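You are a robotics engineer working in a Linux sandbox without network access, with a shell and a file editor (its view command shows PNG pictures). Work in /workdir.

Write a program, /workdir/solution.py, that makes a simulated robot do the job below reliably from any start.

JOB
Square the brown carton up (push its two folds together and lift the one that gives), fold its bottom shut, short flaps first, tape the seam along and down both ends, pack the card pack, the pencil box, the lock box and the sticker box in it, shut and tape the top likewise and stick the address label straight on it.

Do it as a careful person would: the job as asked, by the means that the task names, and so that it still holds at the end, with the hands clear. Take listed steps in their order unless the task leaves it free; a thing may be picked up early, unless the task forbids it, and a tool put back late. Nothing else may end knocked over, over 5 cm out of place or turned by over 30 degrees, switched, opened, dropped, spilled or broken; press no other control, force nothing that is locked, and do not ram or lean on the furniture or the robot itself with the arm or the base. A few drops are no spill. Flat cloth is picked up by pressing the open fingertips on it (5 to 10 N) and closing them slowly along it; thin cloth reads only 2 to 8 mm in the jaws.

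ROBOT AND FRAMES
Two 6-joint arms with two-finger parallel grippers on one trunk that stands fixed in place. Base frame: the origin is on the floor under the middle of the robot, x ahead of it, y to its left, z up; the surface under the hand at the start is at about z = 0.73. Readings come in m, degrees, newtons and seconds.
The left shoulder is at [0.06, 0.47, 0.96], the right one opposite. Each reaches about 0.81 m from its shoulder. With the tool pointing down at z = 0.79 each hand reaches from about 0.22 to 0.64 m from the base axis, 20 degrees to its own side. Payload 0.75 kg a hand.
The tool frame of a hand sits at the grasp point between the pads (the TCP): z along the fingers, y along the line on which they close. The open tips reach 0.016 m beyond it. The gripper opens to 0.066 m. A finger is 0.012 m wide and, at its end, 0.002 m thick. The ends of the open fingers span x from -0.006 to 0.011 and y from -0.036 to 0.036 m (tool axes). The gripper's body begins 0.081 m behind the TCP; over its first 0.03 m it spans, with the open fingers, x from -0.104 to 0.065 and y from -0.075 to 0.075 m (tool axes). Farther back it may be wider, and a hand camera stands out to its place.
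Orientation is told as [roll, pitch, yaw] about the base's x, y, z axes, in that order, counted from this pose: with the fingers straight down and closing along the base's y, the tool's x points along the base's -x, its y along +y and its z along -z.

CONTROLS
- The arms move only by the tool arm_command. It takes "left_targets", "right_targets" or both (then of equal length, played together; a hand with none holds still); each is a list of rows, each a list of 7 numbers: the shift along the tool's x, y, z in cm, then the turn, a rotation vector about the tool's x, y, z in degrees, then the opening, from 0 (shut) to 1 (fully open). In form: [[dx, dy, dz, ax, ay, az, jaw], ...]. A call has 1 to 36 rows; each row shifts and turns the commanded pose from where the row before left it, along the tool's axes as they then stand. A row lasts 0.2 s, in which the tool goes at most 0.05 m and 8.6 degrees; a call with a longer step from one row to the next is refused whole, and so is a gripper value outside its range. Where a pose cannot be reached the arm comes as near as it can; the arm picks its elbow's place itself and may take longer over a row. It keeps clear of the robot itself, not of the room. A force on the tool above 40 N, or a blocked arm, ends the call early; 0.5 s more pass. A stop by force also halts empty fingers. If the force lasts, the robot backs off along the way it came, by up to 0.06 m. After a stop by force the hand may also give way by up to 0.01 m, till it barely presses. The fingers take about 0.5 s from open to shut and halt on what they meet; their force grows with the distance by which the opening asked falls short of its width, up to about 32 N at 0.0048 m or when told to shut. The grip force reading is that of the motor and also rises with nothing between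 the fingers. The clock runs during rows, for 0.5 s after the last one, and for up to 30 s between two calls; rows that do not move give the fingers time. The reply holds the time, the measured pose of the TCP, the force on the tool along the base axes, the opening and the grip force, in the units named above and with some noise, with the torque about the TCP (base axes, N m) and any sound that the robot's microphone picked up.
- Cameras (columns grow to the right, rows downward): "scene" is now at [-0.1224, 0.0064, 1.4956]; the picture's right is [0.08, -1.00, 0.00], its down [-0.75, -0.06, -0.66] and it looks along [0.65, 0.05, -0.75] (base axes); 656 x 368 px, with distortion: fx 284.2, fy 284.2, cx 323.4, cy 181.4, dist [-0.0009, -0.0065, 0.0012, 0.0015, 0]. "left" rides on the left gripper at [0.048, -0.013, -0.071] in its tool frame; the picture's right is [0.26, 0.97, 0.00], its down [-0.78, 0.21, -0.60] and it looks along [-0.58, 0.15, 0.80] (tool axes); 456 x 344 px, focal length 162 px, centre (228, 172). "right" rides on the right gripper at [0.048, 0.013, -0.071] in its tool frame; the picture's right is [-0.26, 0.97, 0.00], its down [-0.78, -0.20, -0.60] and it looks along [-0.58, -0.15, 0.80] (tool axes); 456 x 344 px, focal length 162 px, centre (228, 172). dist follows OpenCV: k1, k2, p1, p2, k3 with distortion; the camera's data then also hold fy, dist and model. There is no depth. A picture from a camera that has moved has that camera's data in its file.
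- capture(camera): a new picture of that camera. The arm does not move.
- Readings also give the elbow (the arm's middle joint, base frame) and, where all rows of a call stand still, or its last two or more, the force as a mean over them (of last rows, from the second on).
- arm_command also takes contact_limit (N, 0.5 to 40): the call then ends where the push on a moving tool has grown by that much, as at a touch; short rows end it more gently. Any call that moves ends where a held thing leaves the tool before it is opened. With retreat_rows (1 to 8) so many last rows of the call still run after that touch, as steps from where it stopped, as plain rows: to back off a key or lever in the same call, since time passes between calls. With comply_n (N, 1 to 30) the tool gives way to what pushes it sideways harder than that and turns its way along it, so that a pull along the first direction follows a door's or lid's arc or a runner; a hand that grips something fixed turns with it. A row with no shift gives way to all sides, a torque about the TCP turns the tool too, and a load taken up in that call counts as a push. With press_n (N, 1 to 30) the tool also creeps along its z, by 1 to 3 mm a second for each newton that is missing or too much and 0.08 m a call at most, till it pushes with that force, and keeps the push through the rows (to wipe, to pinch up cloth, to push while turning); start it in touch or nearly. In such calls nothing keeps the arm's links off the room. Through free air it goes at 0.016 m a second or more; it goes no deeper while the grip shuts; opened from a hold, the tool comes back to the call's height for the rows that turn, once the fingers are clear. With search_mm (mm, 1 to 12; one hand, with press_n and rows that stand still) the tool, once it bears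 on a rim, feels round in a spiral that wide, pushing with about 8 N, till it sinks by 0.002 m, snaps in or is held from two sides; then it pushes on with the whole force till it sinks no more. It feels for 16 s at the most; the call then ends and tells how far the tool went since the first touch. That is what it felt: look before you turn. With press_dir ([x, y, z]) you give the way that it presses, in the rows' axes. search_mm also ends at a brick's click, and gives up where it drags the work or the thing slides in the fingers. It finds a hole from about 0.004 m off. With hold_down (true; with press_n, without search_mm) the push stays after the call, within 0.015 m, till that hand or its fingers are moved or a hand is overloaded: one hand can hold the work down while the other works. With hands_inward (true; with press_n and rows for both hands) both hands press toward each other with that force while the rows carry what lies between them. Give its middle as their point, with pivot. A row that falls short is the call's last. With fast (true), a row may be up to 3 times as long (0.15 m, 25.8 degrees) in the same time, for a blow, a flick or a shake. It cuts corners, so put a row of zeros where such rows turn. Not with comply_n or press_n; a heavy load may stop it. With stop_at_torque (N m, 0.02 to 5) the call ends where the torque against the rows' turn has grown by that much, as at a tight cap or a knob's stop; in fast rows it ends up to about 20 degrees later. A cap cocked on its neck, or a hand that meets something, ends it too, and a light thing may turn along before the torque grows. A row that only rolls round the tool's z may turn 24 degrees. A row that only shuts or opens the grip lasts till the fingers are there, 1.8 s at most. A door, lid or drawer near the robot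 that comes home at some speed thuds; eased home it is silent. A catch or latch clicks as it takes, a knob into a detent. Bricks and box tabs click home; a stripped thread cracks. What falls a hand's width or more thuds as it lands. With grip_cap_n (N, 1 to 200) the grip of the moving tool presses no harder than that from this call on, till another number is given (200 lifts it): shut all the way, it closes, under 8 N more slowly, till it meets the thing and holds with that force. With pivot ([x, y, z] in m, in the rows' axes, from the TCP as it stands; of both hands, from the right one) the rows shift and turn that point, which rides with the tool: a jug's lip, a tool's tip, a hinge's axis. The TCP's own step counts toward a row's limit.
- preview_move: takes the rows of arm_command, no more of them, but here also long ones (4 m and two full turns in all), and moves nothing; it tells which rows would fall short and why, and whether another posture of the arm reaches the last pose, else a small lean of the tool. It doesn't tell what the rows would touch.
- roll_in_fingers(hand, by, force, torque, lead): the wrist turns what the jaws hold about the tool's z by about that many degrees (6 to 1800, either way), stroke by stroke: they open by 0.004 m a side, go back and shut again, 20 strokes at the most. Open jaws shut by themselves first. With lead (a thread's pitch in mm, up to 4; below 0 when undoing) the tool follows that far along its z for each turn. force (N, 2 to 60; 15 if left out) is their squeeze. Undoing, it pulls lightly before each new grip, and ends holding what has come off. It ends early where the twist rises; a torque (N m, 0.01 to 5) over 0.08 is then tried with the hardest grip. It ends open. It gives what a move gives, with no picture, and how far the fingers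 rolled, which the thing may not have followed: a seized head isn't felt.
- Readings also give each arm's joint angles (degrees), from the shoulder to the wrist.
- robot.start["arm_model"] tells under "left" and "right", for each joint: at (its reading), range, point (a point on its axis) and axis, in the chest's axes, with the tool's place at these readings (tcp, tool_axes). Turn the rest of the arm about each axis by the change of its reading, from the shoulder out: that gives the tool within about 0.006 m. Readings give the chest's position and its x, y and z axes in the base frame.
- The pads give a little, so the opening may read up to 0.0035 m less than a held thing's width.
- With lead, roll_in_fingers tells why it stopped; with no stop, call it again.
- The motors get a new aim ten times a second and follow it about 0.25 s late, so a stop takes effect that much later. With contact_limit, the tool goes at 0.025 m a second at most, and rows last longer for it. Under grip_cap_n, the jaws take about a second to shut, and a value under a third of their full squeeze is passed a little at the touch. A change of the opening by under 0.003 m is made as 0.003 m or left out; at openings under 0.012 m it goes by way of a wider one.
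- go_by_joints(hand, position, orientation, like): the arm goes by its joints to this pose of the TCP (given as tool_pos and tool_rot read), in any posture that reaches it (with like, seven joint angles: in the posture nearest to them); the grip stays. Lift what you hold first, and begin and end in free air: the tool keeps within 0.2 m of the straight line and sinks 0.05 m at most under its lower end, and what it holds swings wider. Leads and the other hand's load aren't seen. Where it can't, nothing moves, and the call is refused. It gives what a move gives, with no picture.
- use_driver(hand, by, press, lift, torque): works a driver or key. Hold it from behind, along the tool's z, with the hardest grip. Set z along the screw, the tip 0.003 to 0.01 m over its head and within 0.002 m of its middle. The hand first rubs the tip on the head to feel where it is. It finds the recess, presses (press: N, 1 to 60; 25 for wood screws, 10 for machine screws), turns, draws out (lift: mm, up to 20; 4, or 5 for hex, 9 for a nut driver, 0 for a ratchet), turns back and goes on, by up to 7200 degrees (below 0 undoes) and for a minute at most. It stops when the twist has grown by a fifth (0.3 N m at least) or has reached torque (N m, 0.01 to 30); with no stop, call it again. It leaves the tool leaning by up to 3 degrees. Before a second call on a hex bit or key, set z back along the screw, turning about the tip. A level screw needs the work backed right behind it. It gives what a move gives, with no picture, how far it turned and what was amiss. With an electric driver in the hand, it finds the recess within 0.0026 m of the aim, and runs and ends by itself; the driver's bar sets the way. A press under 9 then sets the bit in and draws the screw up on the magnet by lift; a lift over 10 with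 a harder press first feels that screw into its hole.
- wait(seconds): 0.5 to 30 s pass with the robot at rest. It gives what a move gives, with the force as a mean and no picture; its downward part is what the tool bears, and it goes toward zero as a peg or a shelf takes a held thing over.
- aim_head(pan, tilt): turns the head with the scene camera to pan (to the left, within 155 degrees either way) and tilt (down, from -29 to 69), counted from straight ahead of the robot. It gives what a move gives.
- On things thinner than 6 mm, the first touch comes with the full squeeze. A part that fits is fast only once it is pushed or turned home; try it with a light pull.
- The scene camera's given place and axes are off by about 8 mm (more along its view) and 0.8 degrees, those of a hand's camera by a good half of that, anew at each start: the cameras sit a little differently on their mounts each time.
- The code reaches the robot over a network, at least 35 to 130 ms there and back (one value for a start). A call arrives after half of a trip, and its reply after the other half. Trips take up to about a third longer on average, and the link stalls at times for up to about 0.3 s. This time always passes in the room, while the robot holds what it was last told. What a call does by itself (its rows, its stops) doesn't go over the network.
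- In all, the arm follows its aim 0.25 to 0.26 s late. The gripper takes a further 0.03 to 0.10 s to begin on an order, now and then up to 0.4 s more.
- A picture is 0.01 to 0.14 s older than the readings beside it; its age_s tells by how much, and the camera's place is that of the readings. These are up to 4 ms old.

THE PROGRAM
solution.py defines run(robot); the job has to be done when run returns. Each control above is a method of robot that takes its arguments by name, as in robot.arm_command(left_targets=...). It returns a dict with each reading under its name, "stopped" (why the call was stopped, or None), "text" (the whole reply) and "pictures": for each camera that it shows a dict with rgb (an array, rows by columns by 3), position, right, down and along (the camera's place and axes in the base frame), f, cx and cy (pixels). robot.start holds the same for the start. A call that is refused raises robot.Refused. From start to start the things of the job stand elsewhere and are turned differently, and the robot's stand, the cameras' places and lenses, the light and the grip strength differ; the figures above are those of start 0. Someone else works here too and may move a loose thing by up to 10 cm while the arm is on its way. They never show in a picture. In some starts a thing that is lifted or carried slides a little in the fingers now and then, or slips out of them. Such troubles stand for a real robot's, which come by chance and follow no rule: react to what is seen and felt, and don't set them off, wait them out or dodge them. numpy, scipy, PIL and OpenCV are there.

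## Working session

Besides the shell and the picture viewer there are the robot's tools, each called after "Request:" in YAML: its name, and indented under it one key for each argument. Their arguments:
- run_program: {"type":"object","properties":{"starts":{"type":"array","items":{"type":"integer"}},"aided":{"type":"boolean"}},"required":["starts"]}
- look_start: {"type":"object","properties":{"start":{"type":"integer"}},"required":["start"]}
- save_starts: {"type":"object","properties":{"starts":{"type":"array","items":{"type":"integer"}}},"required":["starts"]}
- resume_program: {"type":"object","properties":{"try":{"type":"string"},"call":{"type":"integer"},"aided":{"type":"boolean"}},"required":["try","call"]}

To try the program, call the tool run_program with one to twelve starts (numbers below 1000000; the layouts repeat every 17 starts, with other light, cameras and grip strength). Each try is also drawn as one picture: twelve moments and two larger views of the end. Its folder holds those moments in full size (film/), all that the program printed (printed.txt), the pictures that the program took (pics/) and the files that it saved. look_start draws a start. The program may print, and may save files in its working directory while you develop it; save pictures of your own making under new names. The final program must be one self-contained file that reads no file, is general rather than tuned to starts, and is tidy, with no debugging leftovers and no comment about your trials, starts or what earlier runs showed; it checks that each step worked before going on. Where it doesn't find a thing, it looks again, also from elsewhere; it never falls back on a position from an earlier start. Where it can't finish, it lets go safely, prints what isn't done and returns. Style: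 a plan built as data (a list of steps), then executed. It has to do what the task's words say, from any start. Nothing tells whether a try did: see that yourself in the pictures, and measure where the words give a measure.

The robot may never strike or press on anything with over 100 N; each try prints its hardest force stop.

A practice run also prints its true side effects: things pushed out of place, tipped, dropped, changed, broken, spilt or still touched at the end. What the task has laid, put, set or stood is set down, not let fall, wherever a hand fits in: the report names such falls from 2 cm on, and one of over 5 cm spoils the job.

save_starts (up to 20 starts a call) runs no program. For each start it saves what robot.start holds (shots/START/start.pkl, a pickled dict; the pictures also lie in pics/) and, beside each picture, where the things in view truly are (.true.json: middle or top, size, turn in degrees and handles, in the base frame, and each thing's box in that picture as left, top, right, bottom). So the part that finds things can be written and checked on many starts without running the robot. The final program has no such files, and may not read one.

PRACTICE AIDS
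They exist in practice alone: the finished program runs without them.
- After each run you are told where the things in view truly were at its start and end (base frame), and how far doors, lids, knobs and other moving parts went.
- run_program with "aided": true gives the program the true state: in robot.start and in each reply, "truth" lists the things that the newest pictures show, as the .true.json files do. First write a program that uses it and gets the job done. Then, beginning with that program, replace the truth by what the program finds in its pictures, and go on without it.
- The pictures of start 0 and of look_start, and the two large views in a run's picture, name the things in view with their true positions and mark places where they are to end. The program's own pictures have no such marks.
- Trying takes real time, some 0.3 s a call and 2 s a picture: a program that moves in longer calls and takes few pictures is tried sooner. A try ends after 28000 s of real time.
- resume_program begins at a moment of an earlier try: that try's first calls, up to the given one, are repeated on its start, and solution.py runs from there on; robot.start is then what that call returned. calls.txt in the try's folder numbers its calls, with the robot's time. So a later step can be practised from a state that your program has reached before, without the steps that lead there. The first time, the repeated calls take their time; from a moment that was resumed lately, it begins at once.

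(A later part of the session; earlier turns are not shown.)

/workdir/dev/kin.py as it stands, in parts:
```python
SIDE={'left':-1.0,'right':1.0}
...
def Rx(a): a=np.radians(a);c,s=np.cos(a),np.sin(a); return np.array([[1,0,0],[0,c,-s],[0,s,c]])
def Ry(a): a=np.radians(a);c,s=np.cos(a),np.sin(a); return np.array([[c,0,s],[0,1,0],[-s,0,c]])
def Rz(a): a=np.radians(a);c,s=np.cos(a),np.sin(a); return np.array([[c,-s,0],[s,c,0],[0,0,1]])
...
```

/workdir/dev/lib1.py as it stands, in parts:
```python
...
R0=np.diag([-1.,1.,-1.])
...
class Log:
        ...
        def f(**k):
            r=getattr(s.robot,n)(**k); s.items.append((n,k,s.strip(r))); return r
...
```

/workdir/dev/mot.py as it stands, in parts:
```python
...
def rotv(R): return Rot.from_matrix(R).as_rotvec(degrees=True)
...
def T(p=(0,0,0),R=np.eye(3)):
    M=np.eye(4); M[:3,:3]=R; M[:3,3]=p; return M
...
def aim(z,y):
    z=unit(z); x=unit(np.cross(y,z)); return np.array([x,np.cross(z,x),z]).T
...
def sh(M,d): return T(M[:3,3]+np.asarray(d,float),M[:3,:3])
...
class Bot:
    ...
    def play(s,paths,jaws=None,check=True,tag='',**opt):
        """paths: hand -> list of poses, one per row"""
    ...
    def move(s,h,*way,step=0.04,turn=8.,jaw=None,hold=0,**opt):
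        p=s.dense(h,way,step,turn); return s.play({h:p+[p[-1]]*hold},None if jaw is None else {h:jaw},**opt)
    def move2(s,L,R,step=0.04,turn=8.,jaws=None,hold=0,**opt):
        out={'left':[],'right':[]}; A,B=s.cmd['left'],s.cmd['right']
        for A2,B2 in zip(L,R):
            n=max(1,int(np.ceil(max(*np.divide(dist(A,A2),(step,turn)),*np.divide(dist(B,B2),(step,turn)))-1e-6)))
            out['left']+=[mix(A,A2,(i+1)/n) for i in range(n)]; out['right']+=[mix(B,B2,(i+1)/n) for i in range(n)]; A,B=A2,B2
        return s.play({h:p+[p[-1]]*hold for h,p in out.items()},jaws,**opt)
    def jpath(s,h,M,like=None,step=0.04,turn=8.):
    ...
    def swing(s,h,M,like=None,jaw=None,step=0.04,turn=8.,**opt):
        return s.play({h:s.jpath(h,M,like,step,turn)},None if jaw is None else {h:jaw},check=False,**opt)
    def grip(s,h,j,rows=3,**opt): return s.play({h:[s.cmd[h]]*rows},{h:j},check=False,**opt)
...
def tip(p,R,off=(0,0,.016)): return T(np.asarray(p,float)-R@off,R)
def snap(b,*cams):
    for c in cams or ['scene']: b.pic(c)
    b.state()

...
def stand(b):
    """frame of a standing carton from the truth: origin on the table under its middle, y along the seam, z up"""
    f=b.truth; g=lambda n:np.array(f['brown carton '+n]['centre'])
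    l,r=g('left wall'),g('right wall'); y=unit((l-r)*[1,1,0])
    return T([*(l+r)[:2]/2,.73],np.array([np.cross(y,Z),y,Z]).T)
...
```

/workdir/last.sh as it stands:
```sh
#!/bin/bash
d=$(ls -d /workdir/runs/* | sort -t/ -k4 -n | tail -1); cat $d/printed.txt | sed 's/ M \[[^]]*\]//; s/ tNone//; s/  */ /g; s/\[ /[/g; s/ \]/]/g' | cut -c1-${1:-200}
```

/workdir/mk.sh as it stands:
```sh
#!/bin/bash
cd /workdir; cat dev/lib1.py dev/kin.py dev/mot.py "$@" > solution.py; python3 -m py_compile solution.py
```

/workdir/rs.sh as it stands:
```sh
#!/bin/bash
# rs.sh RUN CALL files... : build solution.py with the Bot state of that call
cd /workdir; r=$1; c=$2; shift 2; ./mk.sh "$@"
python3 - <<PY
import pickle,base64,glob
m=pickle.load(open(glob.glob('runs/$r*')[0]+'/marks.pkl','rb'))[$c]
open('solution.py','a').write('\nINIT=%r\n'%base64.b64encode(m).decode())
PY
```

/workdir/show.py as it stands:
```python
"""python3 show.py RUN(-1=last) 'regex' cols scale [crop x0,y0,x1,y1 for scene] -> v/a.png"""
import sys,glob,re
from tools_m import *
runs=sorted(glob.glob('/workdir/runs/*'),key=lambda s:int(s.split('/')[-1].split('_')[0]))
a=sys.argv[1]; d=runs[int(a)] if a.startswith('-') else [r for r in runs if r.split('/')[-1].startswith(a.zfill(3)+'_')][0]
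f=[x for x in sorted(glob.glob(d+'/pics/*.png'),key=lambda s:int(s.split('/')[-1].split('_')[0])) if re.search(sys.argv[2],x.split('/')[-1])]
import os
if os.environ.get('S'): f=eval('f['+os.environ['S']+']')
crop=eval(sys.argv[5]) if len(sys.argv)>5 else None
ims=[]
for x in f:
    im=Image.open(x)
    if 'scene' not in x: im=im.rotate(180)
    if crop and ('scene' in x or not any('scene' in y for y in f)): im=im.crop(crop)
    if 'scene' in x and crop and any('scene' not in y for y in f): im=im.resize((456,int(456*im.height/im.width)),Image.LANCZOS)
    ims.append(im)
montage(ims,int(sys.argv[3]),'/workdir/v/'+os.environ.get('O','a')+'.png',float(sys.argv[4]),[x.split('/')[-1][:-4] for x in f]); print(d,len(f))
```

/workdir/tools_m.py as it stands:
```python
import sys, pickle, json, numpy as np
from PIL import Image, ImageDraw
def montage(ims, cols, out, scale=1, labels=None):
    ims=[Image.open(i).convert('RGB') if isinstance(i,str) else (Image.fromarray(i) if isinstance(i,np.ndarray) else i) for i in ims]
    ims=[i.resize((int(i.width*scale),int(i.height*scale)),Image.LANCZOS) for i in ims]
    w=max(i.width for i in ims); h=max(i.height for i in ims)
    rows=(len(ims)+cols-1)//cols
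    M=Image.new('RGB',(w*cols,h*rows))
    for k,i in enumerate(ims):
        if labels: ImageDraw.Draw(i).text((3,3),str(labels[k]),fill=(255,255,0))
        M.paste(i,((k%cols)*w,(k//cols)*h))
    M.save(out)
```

```bash
cd /workdir; ./last.sh 150; S=-12: python3 show.py -1 'scene' 4 1.2 '[190,30,470,250]'
```

```text
#89 153s r at 490,-72,967 err 5,-2,5 F 0,-0,2 gap 39.2 q 35,41,50,23,78,-56
#90 156s off r at 430,-220,1047 err 5,-0,-5 F 7,4,3 gap 39.2 q 23,12,81,25,82,-68
 TRUE LW=87 carton[0.33, -0.086, 0.851] y-93.0 t90 inside[0.406, -0.09, 0.891] y-93.0 t
S [0.406 -0.094 0.73] [0. 0. -2.675]
#92 159s over l at 414,26,1018 err 2,4,0 F -7,7,-4 gap 65.9 q 45,32,55,18,77,41
#92 159s over r at 407,-212,1014 err 6,-2,-4 F 6,2,0 gap 65.9 q 27,6,95,24,68,23
#93 161s down l at 414,19,965 err 3,5,-0 F -6,7,-2 gap 65.9 q 48,37,54,13,76,43
#93 161s down r at 406,-205,969 err 5,-2,4 F 1,0,4 gap 65.9 q 30,10,98,18,63,27
 TRUE LW=87 carton[0.33, -0.086, 0.851] y-93.0 t90 inside[0.406, -0.09, 0.891] y-93.0 t
#97 167s pinch l at 414,19,964 err 3,4,-1 F -6,6,-0 gap 5.9 q 48,38,54,12,77,43
#97 167s pinch r at 405,-206,967 err 4,-4,2 F 0,-2,4 gap 6.3 q 30,10,98,18,63,27
 TRUE LBF=-4 LW=90 RBF=-2 carton[0.329, -0.095, 0.852] y-92.0 t90 inside[0.406, -0.098, 0.891] y-92.0 t
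#99 170s carry l at 391,95,966 err 1,-3,-2 F 6,-7,4 gap 3.3 q 47,27,71,4,79,46
#99 170s carry r at 396,-125,968 err 6,-8,1 F -5,-6,-2 gap 3.3 q 44,22,77,4,76,44
 TRUE LBF=-6 LW=88 carton[0.314, -0.025, 0.853] y-87.0 t90 inside[0.391, -0.021, 0.893] y-87.0 t
#101 172s to15 l at 393,85,965 err 3,4,0 F 2,-0,3 gap 6.3 q 46,26,73,8,74,45
#101 172s to15 r at 405,-116,966 err 15,-15,1 F 3,-3,4 gap 7.8 q 43,22,78,8,72,42
 TRUE LBF=3 LW=85 RBF=9 carton[0.32, -0.024, 0.852] y-86.0 t90 inside[0.397, -0.018, 0.891] y-86.0 t
#103 174s to30 l at 395,75,963 err 5,7,2 F 1,2,7 gap 11.5 q 45,25,76,12,68,42
#103 174s to30 r at 409,-102,965 err 19,-15,4 F 5,-4,6 gap 14.1 q 42,22,80,13,66,39
 TRUE LBF=14 LW=85 RBF=21 carton[0.323, -0.021, 0.851] y-86.0 t90 inside[0.4, -0.016, 0.891] y-86.0 t
#105 176s to45 l at 396,63,959 err 6,7,5 F 0,4,6 gap 15.2 q 44,24,80,18,61,38
#105 176s to45 r at 410,-91,961 err 20,-15,7 F 4,-4,11 gap 20.0 q 41,21,83,19,59,35
 TRUE LBF=26 LW=86 RBF=36 carton[0.324, -0.021, 0.851] y-86.0 t90 inside[0.401, -0.016, 0.891] y-86.0 t
#107 178s to65 l at 389,50,949 err -1,-6,15 F 0,-4,10 gap 16.6 q 44,22,87,30,50,28
#107 178s to65 r at 409,-82,951 err 19,-7,17 F 5,0,8 gap 22.9 q 39,20,91,32,50,24
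 TRUE LBF=43 LW=86 RBF=59 carton[0.32, -0.022, 0.851] y-87.0 t90 inside[0.396, -0.017, 0.891] y-87.0 t
 STOP stopped in row 1 (right hand): the held thing left the tool; the commanded pose is now the
#110 182s to90 l at 389,44,924 err -1,-8,14 F 1,-2,5 gap 0.0 q 41,23,95,50,42,8
#110 182s to90 r at 397,-72,920 err 7,-0,10 F 2,-2,5 gap 0.0 q 38,21,99,51,42,4
 TRUE LBF=69 LW=92 RBF=84 carton[0.315, -0.015, 0.851] y-89.0 t90 inside[0.392, -0.013, 0.891] y-89.0 t
#112 183s to110 l at 389,49,902 err -1,-4,10 F -4,3,4 gap 0.0 q 42,25,95,45,41,12
#112 183s to110 r at 393,-73,898 err 3,-1,7 F -4,-4,3 gap 0.0 q 39,23,98,47,41,8
 TRUE LBF=90 LW=92 RBF=107 carton[0.314, -0.015, 0.851] y-89.0 t90 inside[0.39, -0.013, 0.891] y-89.0 t
#114 185s to130 l at 390,56,884 err -0,-4,9 F -5,2,4 gap 0.0 q 42,26,94,40,41,16
#114 185s to130 r at 393,-78,884 err 3,2,8 F -3,-2,6 gap 0.0 q 40,24,98,42,41,12
 TRUE LBF=111 LW=92 RBF=124 carton[0.314, -0.015, 0.851] y-89.0 t90 inside[0.39, -0.013, 0.891] y-89.0 t
#116 188s off l at 388,129,980 err -2,-4,-4 F 4,-4,-1 gap 0.0 q 35,11,98,34,56,18
#116 188s off r at 389,-150,979 err -1,2,-5 F 3,3,-0 gap 0.0 q 32,10,100,35,56,16
 TRUE LBF=57 LW=91 RBF=65 carton[0.312, -0.027, 0.851] y-88.0 t90 inside[0.389, -0.024, 0.891] y-88.0 t
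 TRUE LBF=57 LW=91 RBF=65 carton[0.312, -0.027, 0.851] y-88.0 t90 inside[0.389, -0.024, 0.891] y-88.0 t
real 86 
/workdir/runs/037_start12 12
```

View /workdir/v/a.png

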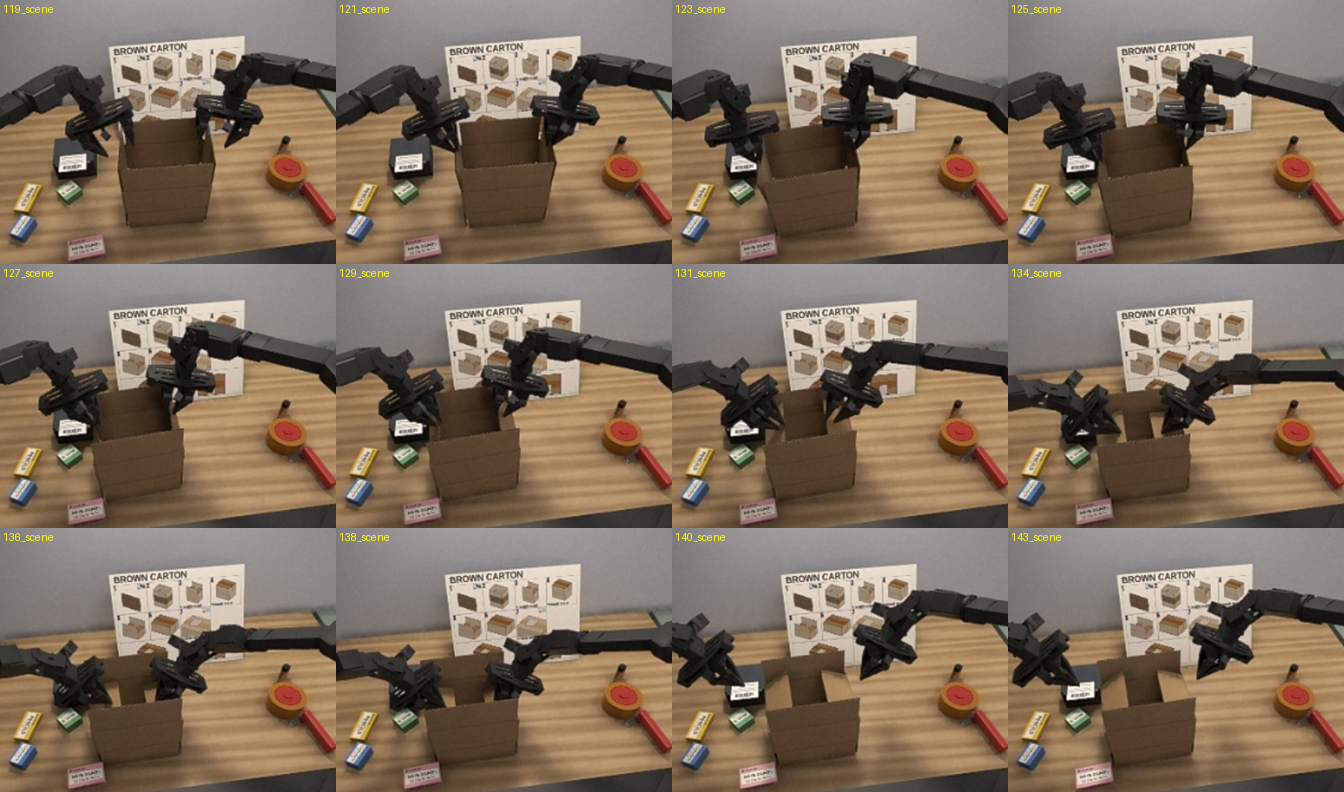

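```bash
cd /workdir
tail -2 runs/037*/calls.txt
cat > dev/e24.py <<'E'
def body(b):
    S=stand(b)
    G=T([.077,0,.234],Ry(90)@Rz(25)@aim(X,-Z))
    b.move('left',sh(b.cmd['left'],[0,.1,.05]),grip_cap_n=200)
    b.move('right',sh(b.cmd['right'],[0,-.03,.07]),jaw=1); b.swing('right',sh(S@G,[0,-.02,.05])); b.move('right',S@G,step=.012); b.grip('right',0,grip_cap_n=200); snap(b)
    E=T([.38,-.08,.735],Rz(-45)); b.move('right',sh(S@G,[0,0,.006]),E@G,sh(E@G,[0,0,-.005]),step=.012,turn=5,tag='turn'); b.grip('right',1); b.move('right',sh(b.cmd['right'],[-.01,-.01,.055]),step=.015); snap(b)
    S=stand(b)@T(R=Rz(90)); print('S',S[:3,3],rotv(S[:3,:3]))
    beta={'left':0,'right':20}
    def F(h,al,tau,g=None,r=.054,off=0):
        s=-SIDE[h]; rho=np.radians(al+tau)
        if g is None: g=(.004*np.cos(rho)+(.076-r)*np.sin(rho))*np.clip((100-al-tau)/25,0,1)
        R=Rx(-s*tau)@Ry(-beta[h])@R0
        return S@tip(np.array([0,s*.075,.168])+Rx(s*al)@[0,s*(.004+off),r],R,(0,s*g/2,.016))
    both=lambda f,**k:b.move2(f('left'),f('right'),**k)
    b.play({h:b.jpath(h,sh(F(h,0,28,0),[0,0,.055])) for h in SIDE},{h:.8 for h in SIDE},tag='over')
    both(lambda h:[F(h,0,20)],step=.012,tag='down'); snap(b,'left','right','scene')
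    b.play({h:[b.cmd[h]]*6 for h in SIDE},{h:0 for h in SIDE},grip_cap_n=8,tag='pinch'); snap(b)
    tau=lambda al:np.interp(al,[0,45,90,130],[20,36,45,45])
    al=0
    for to in(15,30,45,65,90,110,125):
        both(lambda h:[F(h,x,tau(x)) for x in np.arange(al+5,to+1,5)],step=.008,tag=f'to{to}'); snap(b); al=to
    both(lambda h:[sh(b.cmd[h],[0,0,.04])@T([0,0,-.02]),sh(b.cmd[h],[0,0,.06])@T([0,0,-.1])],step=.015,tag='off'); snap(b)
E
./rs.sh 037 118 dev/e24.py
```

```text
118 208.3 s wait
119 208.4 s capture
```

Request:
resume_program:
  try: "037_start12"
  call: 118
  aided: true

```text
start 12: the program ran to its end; ended at 257 s after 35 calls; force stops 1, the hardest at 42 N; side effects: parcel back bottom is still touched; picture: runs/038_start12/film.png
truly, at the start (base frame, m): card pack middle [0.282, 0.125, 0.742], turned -87.0 degrees; brown carton inside top [0.347, -0.075, 0.808], turned -90.0 degrees; pencil box middle [0.469, 0.301, 0.739], turned 163.0 degrees; lock box middle [0.365, 0.3, 0.746], turned 152.0 degrees; sticker box middle [0.468, 0.176, 0.744], turned 128.0 degrees; address label middle [0.53, 0.16, 0.806], turned -90.0 degrees; brown carton left bottom flap middle [0.307, -0.045, 0.738], turned to 0.0 degrees (shut 90.0, open 0.0); brown carton front bottom flap middle [0.303, -0.075, 0.732], turned to 0.0 degrees (shut 90.0, open 0.0); brown carton left wall middle [0.387, -0.045, 0.738], turned to 2.0 degrees (shut 90.0, open 0.0); brown carton back bottom flap middle [0.303, -0.225, 0.741], turned to 0.0 degrees (shut 90.0, open 0.0); brown carton back wall middle [0.387, -0.225, 0.741], turned to 178.0 degrees (shut 90.0, open 0.0); brown carton left top flap middle [0.467, -0.045, 0.738], turned to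 0.0 degrees (shut 90.0, open 0.0); brown carton front top flap middle [0.471, -0.075, 0.732], turned to 0.0 degrees (shut 90.0, open 0.0); label feeder middle [0.583, 0.16, 0.767], turned -90.0 degrees; brown carton back top flap middle [0.471, -0.225, 0.741], turned to 0.0 degrees (shut 90.0, open 0.0)
truly, at the end (base frame, m): brown carton middle [0.38, -0.078, 0.982], turned -142.0 degrees; card pack middle [0.281, 0.13, 0.742], turned -85.0 degrees; brown carton inside top [0.434, -0.141, 1.004], turned -142.0 degrees; pencil box middle [0.469, 0.301, 0.739], turned 163.0 degrees; lock box middle [0.365, 0.3, 0.746], turned 152.0 degrees; sticker box middle [0.471, 0.181, 0.744], turned 128.0 degrees; address label middle [0.53, 0.16, 0.806], turned -90.0 degrees; brown carton back bottom flap middle [0.478, -0.224, 1.031], turned to -14.6 degrees (shut 90.0, open 0.0); brown carton front bottom flap middle [0.391, -0.074, 1.063], turned to -20.2 degrees (shut 90.0, open 0.0); brown carton back wall middle [0.453, -0.21, 0.953], turned to 97.6 degrees (shut 90.0, open 0.0); brown carton right bottom flap middle [0.376, -0.196, 1.032], turned to 64.3 degrees (shut 90.0, open 0.0); brown carton left bottom flap middle [0.488, -0.1, 1.019], turned to 56.5 degrees (shut 90.0, open 0.0); brown carton right wall middle [0.333, -0.209, 0.981], turned to 82.4 degrees (shut 90.0, open 0.0); brown carton front top flap middle [0.361, -0.07, 0.901], turned to -0.9 degrees (shut 90.0, open 0.0); brown carton left wall middle [0.5, -0.079, 0.953], turned to 82.4 degrees (shut 90.0, open 0.0); brown carton back top flap middle [0.431, -0.198, 0.873], turned to 7.6 degrees (shut 90.0, open 0.0)
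truly, parts that move: brown carton left bottom flap turns from 90 (shut) to 0 (open) degrees: 0 at the start, -5.5 to 111 on the way, 56.5 at the end; brown carton front bottom flap turns from 90 (shut) to 0 (open) degrees: 0 at the start, -35.9 to 5.4 on the way, -20.2 at the end; brown carton left wall turns from 90 (shut) to 0 (open) degrees: 2 at the start, 2 to 92.1 on the way, 82.4 at the end; brown carton back bottom flap turns from 90 (shut) to 0 (open) degrees: 0 at the start, -21 to 4.3 on the way, -14.6 at the end; brown carton back wall turns from 90 (shut) to 0 (open) degrees: 178 at the start, 87.9 to 178 on the way, 97.6 at the end; brown carton left top flap turns from 90 (shut) to 0 (open) degrees: 0 at the start, -1.4 to 0 on the way, -1.3 at the end; brown carton front top flap turns from 90 (shut) to 0 (open) degrees: 0 at the start, -6.3 to 1.8 on the way, -0.9 at the end; brown carton back top flap turns from 90 (shut) to 0 (open) degrees: 0 at the start, -0.6 to 18.7 on the way, 7.6 at the end
to125 r at 487,-166,961 err 0,0,0 F 2,-1,4 gap 25.2 q 19,24,89,56,61,-38
   TRUE  BTF=19 FBF=4 LBF=57 LW=90 RBF=65 carton[0.364, -0.056, 0.851] y-130.0 t92 inside[0.424, -0.105, 0.889] y-130.0 t
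   STOP stopped in row 10 (right hand): the held thing left the tool; the commanded pose is now th
   STOP stopped in row 2 (left hand): the held thing left the tool; the commanded pose is now the 
#152 256s off l at 306,-12,1080 err 1,-2,-4 F 1,-4,0 gap 0.0 q 69,7,91,-28,37,130
#152 256s off r at 490,-245,1074 err 3,-3,-11 F 3,-0,-4 gap 5.9 q 10,16,80,50,80,-28
   TRUE  BBF=-15 BTF=8 FBF=-20 LBF=56 LW=82 RBF=64 carton[0.38, -0.078, 0.982] y-142.0 t102 inside[0.434, -0.141, 1.004] y-142.0 t
real 91
```

```bash
cd /workdir; ./last.sh 150; S=-12: python3 show.py -1 'scene' 4 1.2 '[190,30,470,250]'
```

```text
#119 210s l at 390,231,1031 err 0,-2,-3 F 4,-3,2 gap 0.0 q 21,0,102,34,68,11
#120 210s r at 388,-182,1045 err -2,1,-9 F 0,0,-4 gap 65.9 q 28,4,95,32,68,19
#121 214s r at 468,-42,1014 err 2,-2,-0 F -9,-8,-4 gap 65.9 q 40,40,41,20,83,-51
#122 216s r at 470,-21,970 err 4,-1,6 F 2,2,3 gap 65.9 q 41,43,44,20,76,-52
#123 217s r at 470,-21,969 err 4,-1,5 F 2,-0,4 gap 2.6 q 42,43,44,20,76,-52
 TRUE LBF=57 LW=90 RBF=64 carton[0.317, -0.025, 0.851] y-88.0 t90 inside[0.394, -0.022, 0.891] y-88.0 t
#125 220s turn r at 438,-130,969 err 4,4,5 F 6,5,6 gap 2.6 q 41,15,92,2,47,-5
#126 222s r at 436,-133,965 err 1,2,1 F 2,2,2 gap 65.9 q 41,14,93,2,47,-5
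#127 223s r at 422,-145,1007 err -2,-0,-12 F 0,-0,-4 gap 65.9 q 41,10,90,2,56,-5
 TRUE LBF=57 LW=92 RBF=64 carton[0.334, -0.024, 0.851] y-134.0 t90 inside[0.389, -0.078, 0.891] y-134.0 t
S [0.392 -0.076 0.73] [0. 0. 45.759]
#129 226s over l at 326,-13,1022 err -4,3,0 F -4,7,-2 gap 52.5 q 64,21,73,-11,60,113
#129 226s over r at 447,-142,1020 err -2,-2,-1 F -7,-3,-2 gap 52.5 q 28,20,77,33,73,-19
#130 228s down l at 331,-21,970 err -3,0,1 F -4,8,-2 gap 52.5 q 64,29,68,-8,64,111
#130 228s down r at 447,-137,972 err 3,-1,4 F 1,0,2 gap 52.5 q 32,20,84,27,62,-20
 TRUE LBF=57 LW=92 RBF=64 carton[0.334, -0.024, 0.851] y-134.0 t90 inside[0.389, -0.078, 0.891] y-134.0 t
#134 233s pinch l at 332,-22,971 err -3,-0,2 F -2,5,0 gap 7.8 q 63,29,67,-7,64,111
#134 233s pinch r at 448,-140,969 err 4,-5,1 F -2,-3,0 gap 5.6 q 32,20,84,26,62,-20
 TRUE BBF=-8 FTF=2 LBF=57 LW=90 RBF=64 carton[0.338, -0.019, 0.851] y-135.0 t90 inside[0.393, -0.073, 0.891] y-135.0 t
#136 235s to15 l at 339,-34,971 err -7,-2,2 F -1,-1,7 gap 9.6 q 64,29,68,-10,59,112
#136 235s to15 r at 449,-141,972 err 16,-16,3 F 3,-5,2 gap 11.5 q 30,21,84,31,62,-22
 TRUE BTF=2 FBF=5 LBF=57 LW=90 RBF=64 carton[0.343, -0.027, 0.853] y-134.0 t90 inside[0.398, -0.08, 0.892] y-134.0 t
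#138 237s to30 l at 346,-42,970 err -10,-1,4 F -5,5,10 gap 10.7 q 64,29,71,-12,53,114
#138 237s to30 r at 455,-146,971 err 32,-31,6 F 7,-12,6 gap 15.2 q 28,21,85,36,62,-23
 TRUE BBF=4 BTF=8 FBF=5 FTF=-3 LBF=57 LW=90 RBF=64 carton[0.349, -0.035, 0.851] y-133.0 t90 inside[0.405, -0.088, 0.891] y-133.0 t
#140 239s to45 l at 351,-49,970 err -10,-2,13 F -12,17,12 gap 12.6 q 65,27,76,-17,44,118
#140 239s to45 r at 463,-154,970 err 45,-44,14 F 8,-17,12 gap 17.0 q 25,22,86,41,63,-26
 TRUE BBF=4 BTF=13 FBF=5 FTF=-6 LBF=57 LW=90 RBF=64 carton[0.355, -0.041, 0.851] y-133.0 t91 inside[0.412, -0.094, 0.89] y-133.0 t
 STOP stopped in row 4 (right hand): the arm was blocked; the commanded pose is now the measured
#142 240s to65 l at 356,-55,970 err 0,0,0 F -3,4,3 gap 14.1 q 65,26,80,-23,36,124
#142 240s to65 r at 474,-163,965 err 0,0,0 F 1,-2,0 gap 19.2 q 22,23,87,47,63,-31
 TRUE BTF=18 FBF=5 FTF=-2 LBF=57 LW=90 RBF=64 carton[0.361, -0.046, 0.851] y-133.0 t91 inside[0.417, -0.099, 0.889] y-133.0 t
 STOP stopped in row 13 (right hand): the arm was blocked; the commanded pose is now the measure
#144 244s to90 l at 357,-57,970 err 0,0,0 F 0,-0,2 gap 14.4 q 65,26,81,-24,33,125
#144 244s to90 r at 477,-165,965 err 0,0,0 F 1,-2,4 gap 19.2 q 21,23,88,48,62,-32
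 TRUE BTF=18 FBF=5 FTF=-2 LBF=57 LW=90 RBF=64 carton[0.362, -0.048, 0.852] y-133.0 t92 inside[0.419, -0.101, 0.889] y-133.0 t
 STOP stopped in row 13 (right hand): the arm was blocked; the commanded pose is now the measure
#146 247s to110 l at 356,-64,965 err 0,0,0 F -2,5,2 gap 20.0 q 66,26,84,-33,26,134
#146 247s to110 r at 483,-166,962 err 0,0,0 F -1,-1,1 gap 23.3 q 20,24,89,54,62,-36
 TRUE BTF=19 FBF=5 LBF=57 LW=90 RBF=65 carton[0.363, -0.054, 0.851] y-131.0 t91 inside[0.421, -0.105, 0.889] y-131.0 t
 STOP stopped in row 13 (right hand): the force on the tool passed its limit at 42 N (the readin
#148 250s to125 l at 357,-67,961 err 0,0,0 F -2,4,3 gap 24.4 q 66,26,86,-39,23,141
#148 250s to125 r at 487,-166,961 err 0,0,0 F 2,-1,4 gap 25.2 q 19,24,89,56,61,-38
 TRUE BTF=19 FBF=4 LBF=57 LW=90 RBF=65 carton[0.364, -0.056, 0.851] y-130.0 t92 inside[0.424, -0.105, 0.889] y-130.0 t
 STOP stopped in row 10 (right hand): the held thing left the tool; the commanded pose is now th
 STOP stopped in row 2 (left hand): the held thing left the tool; the commanded pose is now the 
#152 256s off l at 306,-12,1080 err 1,-2,-4 F 1,-4,0 gap 0.0 q 69,7,91,-28,37,130
#152 256s off r at 490,-245,1074 err 3,-3,-11 F 3,-0,-4 gap 5.9 q 10,16,80,50,80,-28
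 TRUE BBF=-15 BTF=8 FBF=-20 LBF=56 LW=82 RBF=64 carton[0.38, -0.078, 0.982] y-142.0 t102 inside[0.434, -0.141, 1.004] y-142.0 t
real 91 
/workdir/runs/038_start12 12
```

View /workdir/v/a.png

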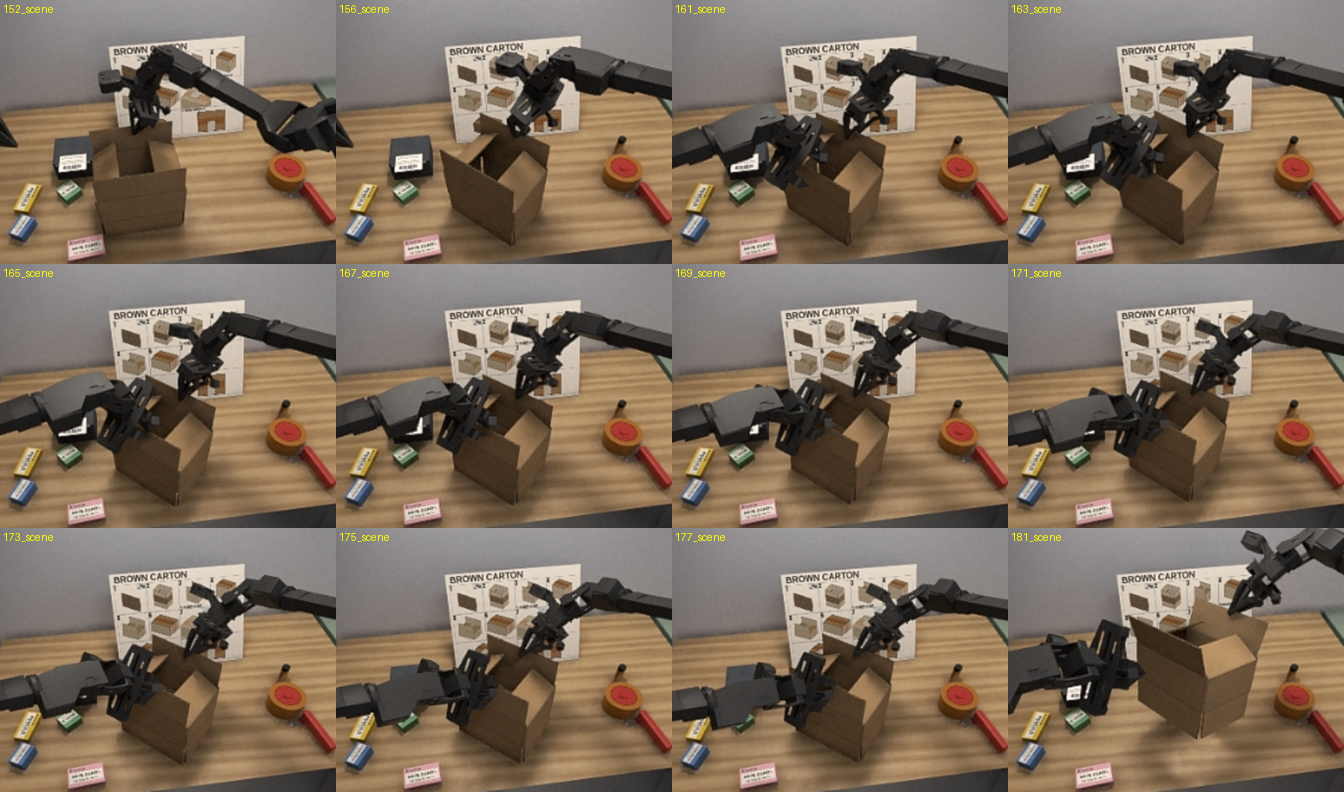

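```bash
cd /workdir
cat > dev/e25.py <<'E'
def body(b):
    S=stand(b); hz=.164
    RR=lambda t:Rz(90)@Ry(-t)@R0@Rz(180); RL=lambda t:Rz(-90)@Ry(-t)@R0
    H2=lambda z:S@tip([.015,-.068,hz+z],RR(48))
    H1=lambda x,y,z,t=33,o=0:S@tip([x,y,hz+z],Rx(-o)@Ry(-t)@R0)
    b.move('left',sh(b.cmd['left'],[0,.03,.05]),grip_cap_n=200); b.move('right',sh(b.cmd['right'],[0,-.03,.03]),grip_cap_n=200)
    b.swing('right',H2(.06)); b.move('right',H2(-.016),step=.008,tag='hold'); snap(b)
    b.swing('left',H1(.048,.018,.10,33,8),jaw=1); snap(b,'left','scene')
    b.move('left',H1(.048,.018,.05),H1(.048,.016,-.02),step=.008,tag='down'); snap(b,'left','scene')
    b.move('left',H1(.048,0,-.048),step=.005,tag='mid'); snap(b,'left','scene')
    b.move('right',H2(.03),step=.012,tag='off'); snap(b,'left','scene')
    def P(h,be,back=0):
        s=SIDE[h]; R=RR(75) if s>0 else RL(75)
        return S@T([s*.075,0,hz+.004],Ry(-s*be))@T([s*.002,-s*(.097+back),.047],R)
    b.move('right',sh(P('right',0,.05),[-.02,0,0]),P('right',0,.045),jaw=.7,step=.02); b.move('right',P('right',0),step=.012,tag='in'); snap(b,'right','scene')
    b.grip('right',0,tag='pinch'); snap(b)
    b.move('right',*[P('right',x) for x in range(5,41,5)],tag='roll'); snap(b,'left','scene')
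    b.grip('left',.3); snap(b)
    b.move('left',H1(.03,0,.01,22,5),H1(.012,.005,.07,10,22),H1(.01,.03,.12,10,35),step=.012,turn=5,tag='out'); snap(b)
    b.move('right',*[P('right',x) for x in range(45,71,5)],tag='roll'); snap(b)
    b.move('left',sh(b.cmd['left'],[-.04,.13,0])); b.swing('left',P('left',0,.05),jaw=.7); b.move('left',P('left',0),step=.012,tag='in'); snap(b,'left','scene')
    b.grip('left',0,tag='pinch'); snap(b)
    b.move('left',*[P('left',x) for x in range(5,41,5)],tag='roll'); snap(b)
    b.move('left',*[P('left',x) for x in range(45,71,5)],tag='roll'); snap(b)
    b.move2([P('left',x) for x in(75,80,85)],[P('right',x) for x in(75,80,85)],tag='roll'); snap(b)
    b.move2([P('left',x) for x in(70,55,40)],[P('right',x) for x in(70,55,40)],turn=5,tag='back'); snap(b)
    b.play({h:[b.cmd[h]]*3 for h in SIDE},{h:.3 for h in SIDE}); b.move2([P('left',40,.07)],[P('right',40,.07)],step=.015,tag='off'); snap(b)
E
./rs.sh 037 118 dev/e25.py
```

```text
(no output)
```

Request:
resume_program:
  try: "037_start12"
  call: 118
  aided: true

```text
start 12: the program ran to its end; ended at 264 s after 50 calls; force stops 0; side effects: none; picture: runs/039_start12/film.png
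truly, at the start (base frame, m): card pack middle [0.282, 0.125, 0.742], turned -87.0 degrees; brown carton inside top [0.347, -0.075, 0.808], turned -90.0 degrees; pencil box middle [0.469, 0.301, 0.739], turned 163.0 degrees; lock box middle [0.365, 0.3, 0.746], turned 152.0 degrees; sticker box middle [0.468, 0.176, 0.744], turned 128.0 degrees; address label middle [0.53, 0.16, 0.806], turned -90.0 degrees; brown carton left bottom flap middle [0.307, -0.045, 0.738], turned to 0.0 degrees (shut 90.0, open 0.0); brown carton front bottom flap middle [0.303, -0.075, 0.732], turned to 0.0 degrees (shut 90.0, open 0.0); brown carton left wall middle [0.387, -0.045, 0.738], turned to 2.0 degrees (shut 90.0, open 0.0); brown carton back bottom flap middle [0.303, -0.225, 0.741], turned to 0.0 degrees (shut 90.0, open 0.0); brown carton back wall middle [0.387, -0.225, 0.741], turned to 178.0 degrees (shut 90.0, open 0.0); brown carton left top flap middle [0.467, -0.045, 0.738], turned to 0.0 degrees (shut 90.0, open 0.0); brown carton front top flap middle [0.471, -0.075, 0.732], turned to 0.0 degrees (shut 90.0, open 0.0); label feeder middle [0.583, 0.16, 0.767], turned -90.0 degrees; brown carton back top flap middle [0.471, -0.225, 0.741], turned to 0.0 degrees (shut 90.0, open 0.0)
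truly, at the end (base frame, m): brown carton middle [0.296, -0.04, 0.851], turned -82.0 degrees; card pack middle [0.281, 0.13, 0.742], turned -85.0 degrees; brown carton inside top [0.372, -0.03, 0.891], turned -82.0 degrees; pencil box middle [0.469, 0.301, 0.739], turned 163.0 degrees; lock box middle [0.365, 0.3, 0.746], turned 152.0 degrees; sticker box middle [0.471, 0.181, 0.744], turned 128.0 degrees; address label middle [0.53, 0.16, 0.806], turned -90.0 degrees; brown carton right bottom flap middle [0.38, -0.096, 0.897], turned to 83.7 degrees (shut 90.0, open 0.0); brown carton right wall middle [0.386, -0.134, 0.851], turned to 91.3 degrees (shut 90.0, open 0.0); brown carton left wall middle [0.357, 0.078, 0.851], turned to 91.3 degrees (shut 90.0, open 0.0); brown carton left bottom flap middle [0.363, 0.04, 0.895], turned to 87.3 degrees (shut 90.0, open 0.0); brown carton back bottom flap middle [0.425, -0.019, 0.928], turned to 36.5 degrees (shut 90.0, open 0.0); brown carton right top flap middle [0.386, -0.134, 0.772], turned to 0.0 degrees (shut 90.0, open 0.0); brown carton back wall middle [0.447, -0.016, 0.851], turned to 88.7 degrees (shut 90.0, open 0.0); brown carton front bottom flap middle [0.296, -0.04, 0.935], turned to -0.2 degrees (shut 90.0, open 0.0); brown carton back top flap middle [0.447, -0.016, 0.768], turned to 0.3 degrees (shut 90.0, open 0.0)
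truly, parts that move: brown carton left bottom flap turns from 90 (shut) to 0 (open) degrees: 0 at the start, 0 to 123.8 on the way, 87.3 at the end; brown carton front bottom flap turns from 90 (shut) to 0 (open) degrees: 0 at the start, -0.2 to 0 on the way, -0.2 at the end; brown carton left wall turns from 90 (shut) to 0 (open) degrees: 2 at the start, 2 to 92.2 on the way, 91.3 at the end; brown carton back bottom flap turns from 90 (shut) to 0 (open) degrees: 0 at the start, -2.8 to 66.7 on the way, 36.5 at the end; brown carton back wall turns from 90 (shut) to 0 (open) degrees: 178 at the start, 87.8 to 178 on the way, 88.7 at the end; brown carton left top flap turns from 90 (shut) to 0 (open) degrees: 0 at the start, -1.3 to 0 on the way, -1.3 at the end; brown carton front top flap turns from 90 (shut) to 0 (open) degrees: 0 at the start, 0 to 1.7 on the way, 1.7 at the end; brown carton back top flap turns from 90 (shut) to 0 (open) degrees: 0 at the start, -0.3 to 1.3 on the way, 0.3 at the end
,-2,-2 F 5,-2,-3 gap 0.0 q 34,25,116,104,65,-100
#164 260s back r at 437,-115,933 err -3,3,-2 F -0,1,-1 gap 2.6 q 24,28,112,108,61,-2
   TRUE  BBF=39 LBF=88 LW=91 RBF=84 carton[0.296, -0.041, 0.853] y-82.0 t90 inside[0.372, -0.031, 0.893] y-82.0 t
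#166 262s  l at 342,70,934 err 3,-2,-2 F 3,-2,-3 gap 20.0 q 34,25,116,104,65,-100
#166 262s  r at 438,-115,933 err -2,3,-3 F 0,1,-2 gap 19.6 q 24,28,112,107,61,-1
#167 264s off l at 337,136,934 err 1,-6,-1 F 5,-3,-3 gap 20.0 q 25,21,124,98,71,-104
#167 264s off r at 443,-182,930 err 1,6,-5 F 6,2,-3 gap 19.6 q 15,26,116,101,68,-2
   TRUE  BBF=36 LBF=87 LW=91 RBF=84 carton[0.296, -0.04, 0.851] y-82.0 t90 inside[0.372, -0.03, 0.891] y-82.0 t
real 98
```

```bash
cd /workdir; ./last.sh 150; S=-16: python3 show.py -1 'scene' 4 1.2 '[190,30,470,250]'
```

```text
#119 209s l at 387,161,1024 err -3,-2,-9 F -1,-0,-3 gap 0.0 q 31,6,96,32,64,20
#120 210s r at 388,-180,1008 err -2,3,-6 F 3,2,-1 gap 0.0 q 28,5,100,34,62,16
#121 213s r at 408,-105,965 err -0,-3,-0 F -5,-4,-1 gap 0.0 q 32,17,99,55,52,88
#122 216s hold r at 412,-98,899 err 5,4,10 F 1,1,4 gap 0.0 q 32,24,102,65,46,74
 TRUE BW=89 LBF=57 RBF=107 RW=91 carton[0.312, -0.027, 0.851] y-88.0 t90 inside[0.389, -0.024, 0.891] y-88.0 t
#124 218s l at 426,-2,1009 err -2,-1,2 F -4,9,-3 gap 65.9 q 60,35,54,-27,70,69
 TRUE BW=89 LBF=57 RBF=108 RW=91 carton[0.312, -0.027, 0.851] y-88.0 t90 inside[0.389, -0.024, 0.891] y-88.0 t
#127 222s down l at 432,-8,900 err 4,-2,12 F 0,-1,5 gap 65.9 q 62,45,58,-33,65,75
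 TRUE LBF=107 LW=91 RBF=109 carton[0.313, -0.027, 0.851] y-88.0 t90 inside[0.389, -0.024, 0.891] y-88.0 t
#130 225s mid l at 433,-19,866 err 5,3,7 F -5,10,3 gap 65.5 q 62,50,54,-34,65,76
 TRUE LBF=123 LW=91 RBF=117 carton[0.313, -0.028, 0.851] y-88.0 t90 inside[0.39, -0.025, 0.891] y-88.0 t
#133 226s off r at 405,-103,925 err -3,-1,-10 F -1,0,-4 gap 0.0 q 32,21,101,59,49,82
 TRUE LBF=123 LW=91 RBF=117 carton[0.313, -0.028, 0.851] y-88.0 t90 inside[0.39, -0.025, 0.891] y-88.0 t
#136 228s r at 470,-158,948 err -3,4,3 F -6,-1,2 gap 46.2 q 16,30,99,87,70,53
#137 230s in r at 470,-119,946 err -1,-2,1 F -6,-2,2 gap 46.2 q 21,32,96,89,67,55
 TRUE BBF=-3 BW=89 LBF=124 RBF=117 RW=91 carton[0.307, -0.034, 0.851] y-88.0 t90 inside[0.384, -0.031, 0.891] y-88.0 t
#140 232s pinch r at 472,-118,946 err 1,-2,1 F -1,-1,2 gap 3.0 q 21,32,96,89,66,55
 TRUE BW=89 LBF=124 RBF=117 RW=91 carton[0.307, -0.034, 0.851] y-88.0 t90 inside[0.384, -0.031, 0.891] y-88.0 t
#142 234s roll r at 447,-120,934 err 7,-3,-1 F 5,1,-0 gap 3.0 q 23,28,111,108,61,0
 TRUE BBF=35 BW=89 LBF=124 RBF=117 RW=91 carton[0.308, -0.037, 0.851] y-87.0 t90 inside[0.384, -0.033, 0.891] y-87.0 t
#145 237s l at 427,-25,865 err -2,-4,5 F -6,8,1 gap 19.2 q 63,51,53,-33,65,76
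 TRUE BBF=35 BW=88 LBF=106 RBF=83 RW=92 carton[0.306, -0.037, 0.851] y-87.0 t90 inside[0.382, -0.033, 0.891] y-87.0 t
#147 241s out l at 394,12,1020 err -1,-4,-7 F 5,-8,1 gap 20.4 q 50,20,77,15,50,49
 TRUE BBF=35 LBF=88 LW=92 RBF=83 carton[0.304, -0.035, 0.851] y-87.0 t89 inside[0.38, -0.03, 0.892] y-87.0 t
#149 243s roll r at 428,-116,921 err 3,2,5 F 2,1,3 gap 2.6 q 26,30,117,120,67,-42
 TRUE BBF=63 LBF=89 LW=92 RBF=87 carton[0.305, -0.036, 0.852] y-85.0 t87 inside[0.379, -0.03, 0.895] y-85.0 t
#151 245s l at 355,144,1026 err -0,-3,-1 F 3,-4,1 gap 20.4 q 40,-3,108,24,46,33
#152 249s l at 305,116,951 err -1,-4,6 F 0,-0,3 gap 46.2 q 34,10,134,112,58,-147
#153 250s in l at 308,72,947 err -1,1,2 F -3,3,1 gap 46.2 q 41,14,128,118,53,-147
 TRUE BBF=64 LBF=89 LW=92 RBF=87 carton[0.305, -0.036, 0.851] y-85.0 t87 inside[0.379, -0.03, 0.895] y-85.0 t
#156 252s pinch l at 308,72,948 err -0,1,3 F -2,2,2 gap 0.0 q 41,14,128,118,53,-147
 TRUE BBF=64 LBF=89 LW=92 RBF=87 carton[0.305, -0.036, 0.851] y-85.0 t87 inside[0.379, -0.03, 0.895] y-85.0 t
#158 255s roll l at 334,70,938 err -5,-2,2 F -5,3,2 gap 0.0 q 35,24,117,104,64,-102
 TRUE BBF=64 LBF=89 LW=92 RBF=87 carton[0.305, -0.036, 0.851] y-85.0 t87 inside[0.379, -0.03, 0.895] y-85.0 t
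#160 256s roll l at 350,70,919 err -4,-3,3 F -4,2,2 gap 0.0 q 32,33,111,103,74,-75
 TRUE BBF=64 LBF=89 LW=92 RBF=87 carton[0.305, -0.036, 0.851] y-85.0 t87 inside[0.379, -0.03, 0.895] y-85.0 t
#162 258s roll l at 354,68,914 err -3,-5,10 F -6,3,6 gap 0.0 q 32,37,109,105,79,-63
#162 258s roll r at 430,-119,916 err 8,-0,12 F 3,-3,13 gap 5.6 q 26,33,118,125,72,-60
 TRUE BBF=67 LBF=89 LW=92 RBF=88 carton[0.304, -0.043, 0.856] y-83.0 t88 inside[0.379, -0.035, 0.898] y-83.0 t
#164 260s back l at 342,70,934 err 2,-2,-2 F 5,-2,-3 gap 0.0 q 34,25,116,104,65,-100
#164 260s back r at 437,-115,933 err -3,3,-2 F -0,1,-1 gap 2.6 q 24,28,112,108,61,-2
 TRUE BBF=39 LBF=88 LW=91 RBF=84 carton[0.296, -0.041, 0.853] y-82.0 t90 inside[0.372, -0.031, 0.893] y-82.0 t
#166 262s l at 342,70,934 err 3,-2,-2 F 3,-2,-3 gap 20.0 q 34,25,116,104,65,-100
#166 262s r at 438,-115,933 err -2,3,-3 F 0,1,-2 gap 19.6 q 24,28,112,107,61,-1
#167 264s off l at 337,136,934 err 1,-6,-1 F 5,-3,-3 gap 20.0 q 25,21,124,98,71,-104
#167 264s off r at 443,-182,930 err 1,6,-5 F 6,2,-3 gap 19.6 q 15,26,116,101,68,-2
 TRUE BBF=36 LBF=87 LW=91 RBF=84 carton[0.296, -0.04, 0.851] y-82.0 t90 inside[0.372, -0.03, 0.891] y-82.0 t
real 98 
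/workdir/runs/039_start12 16
```

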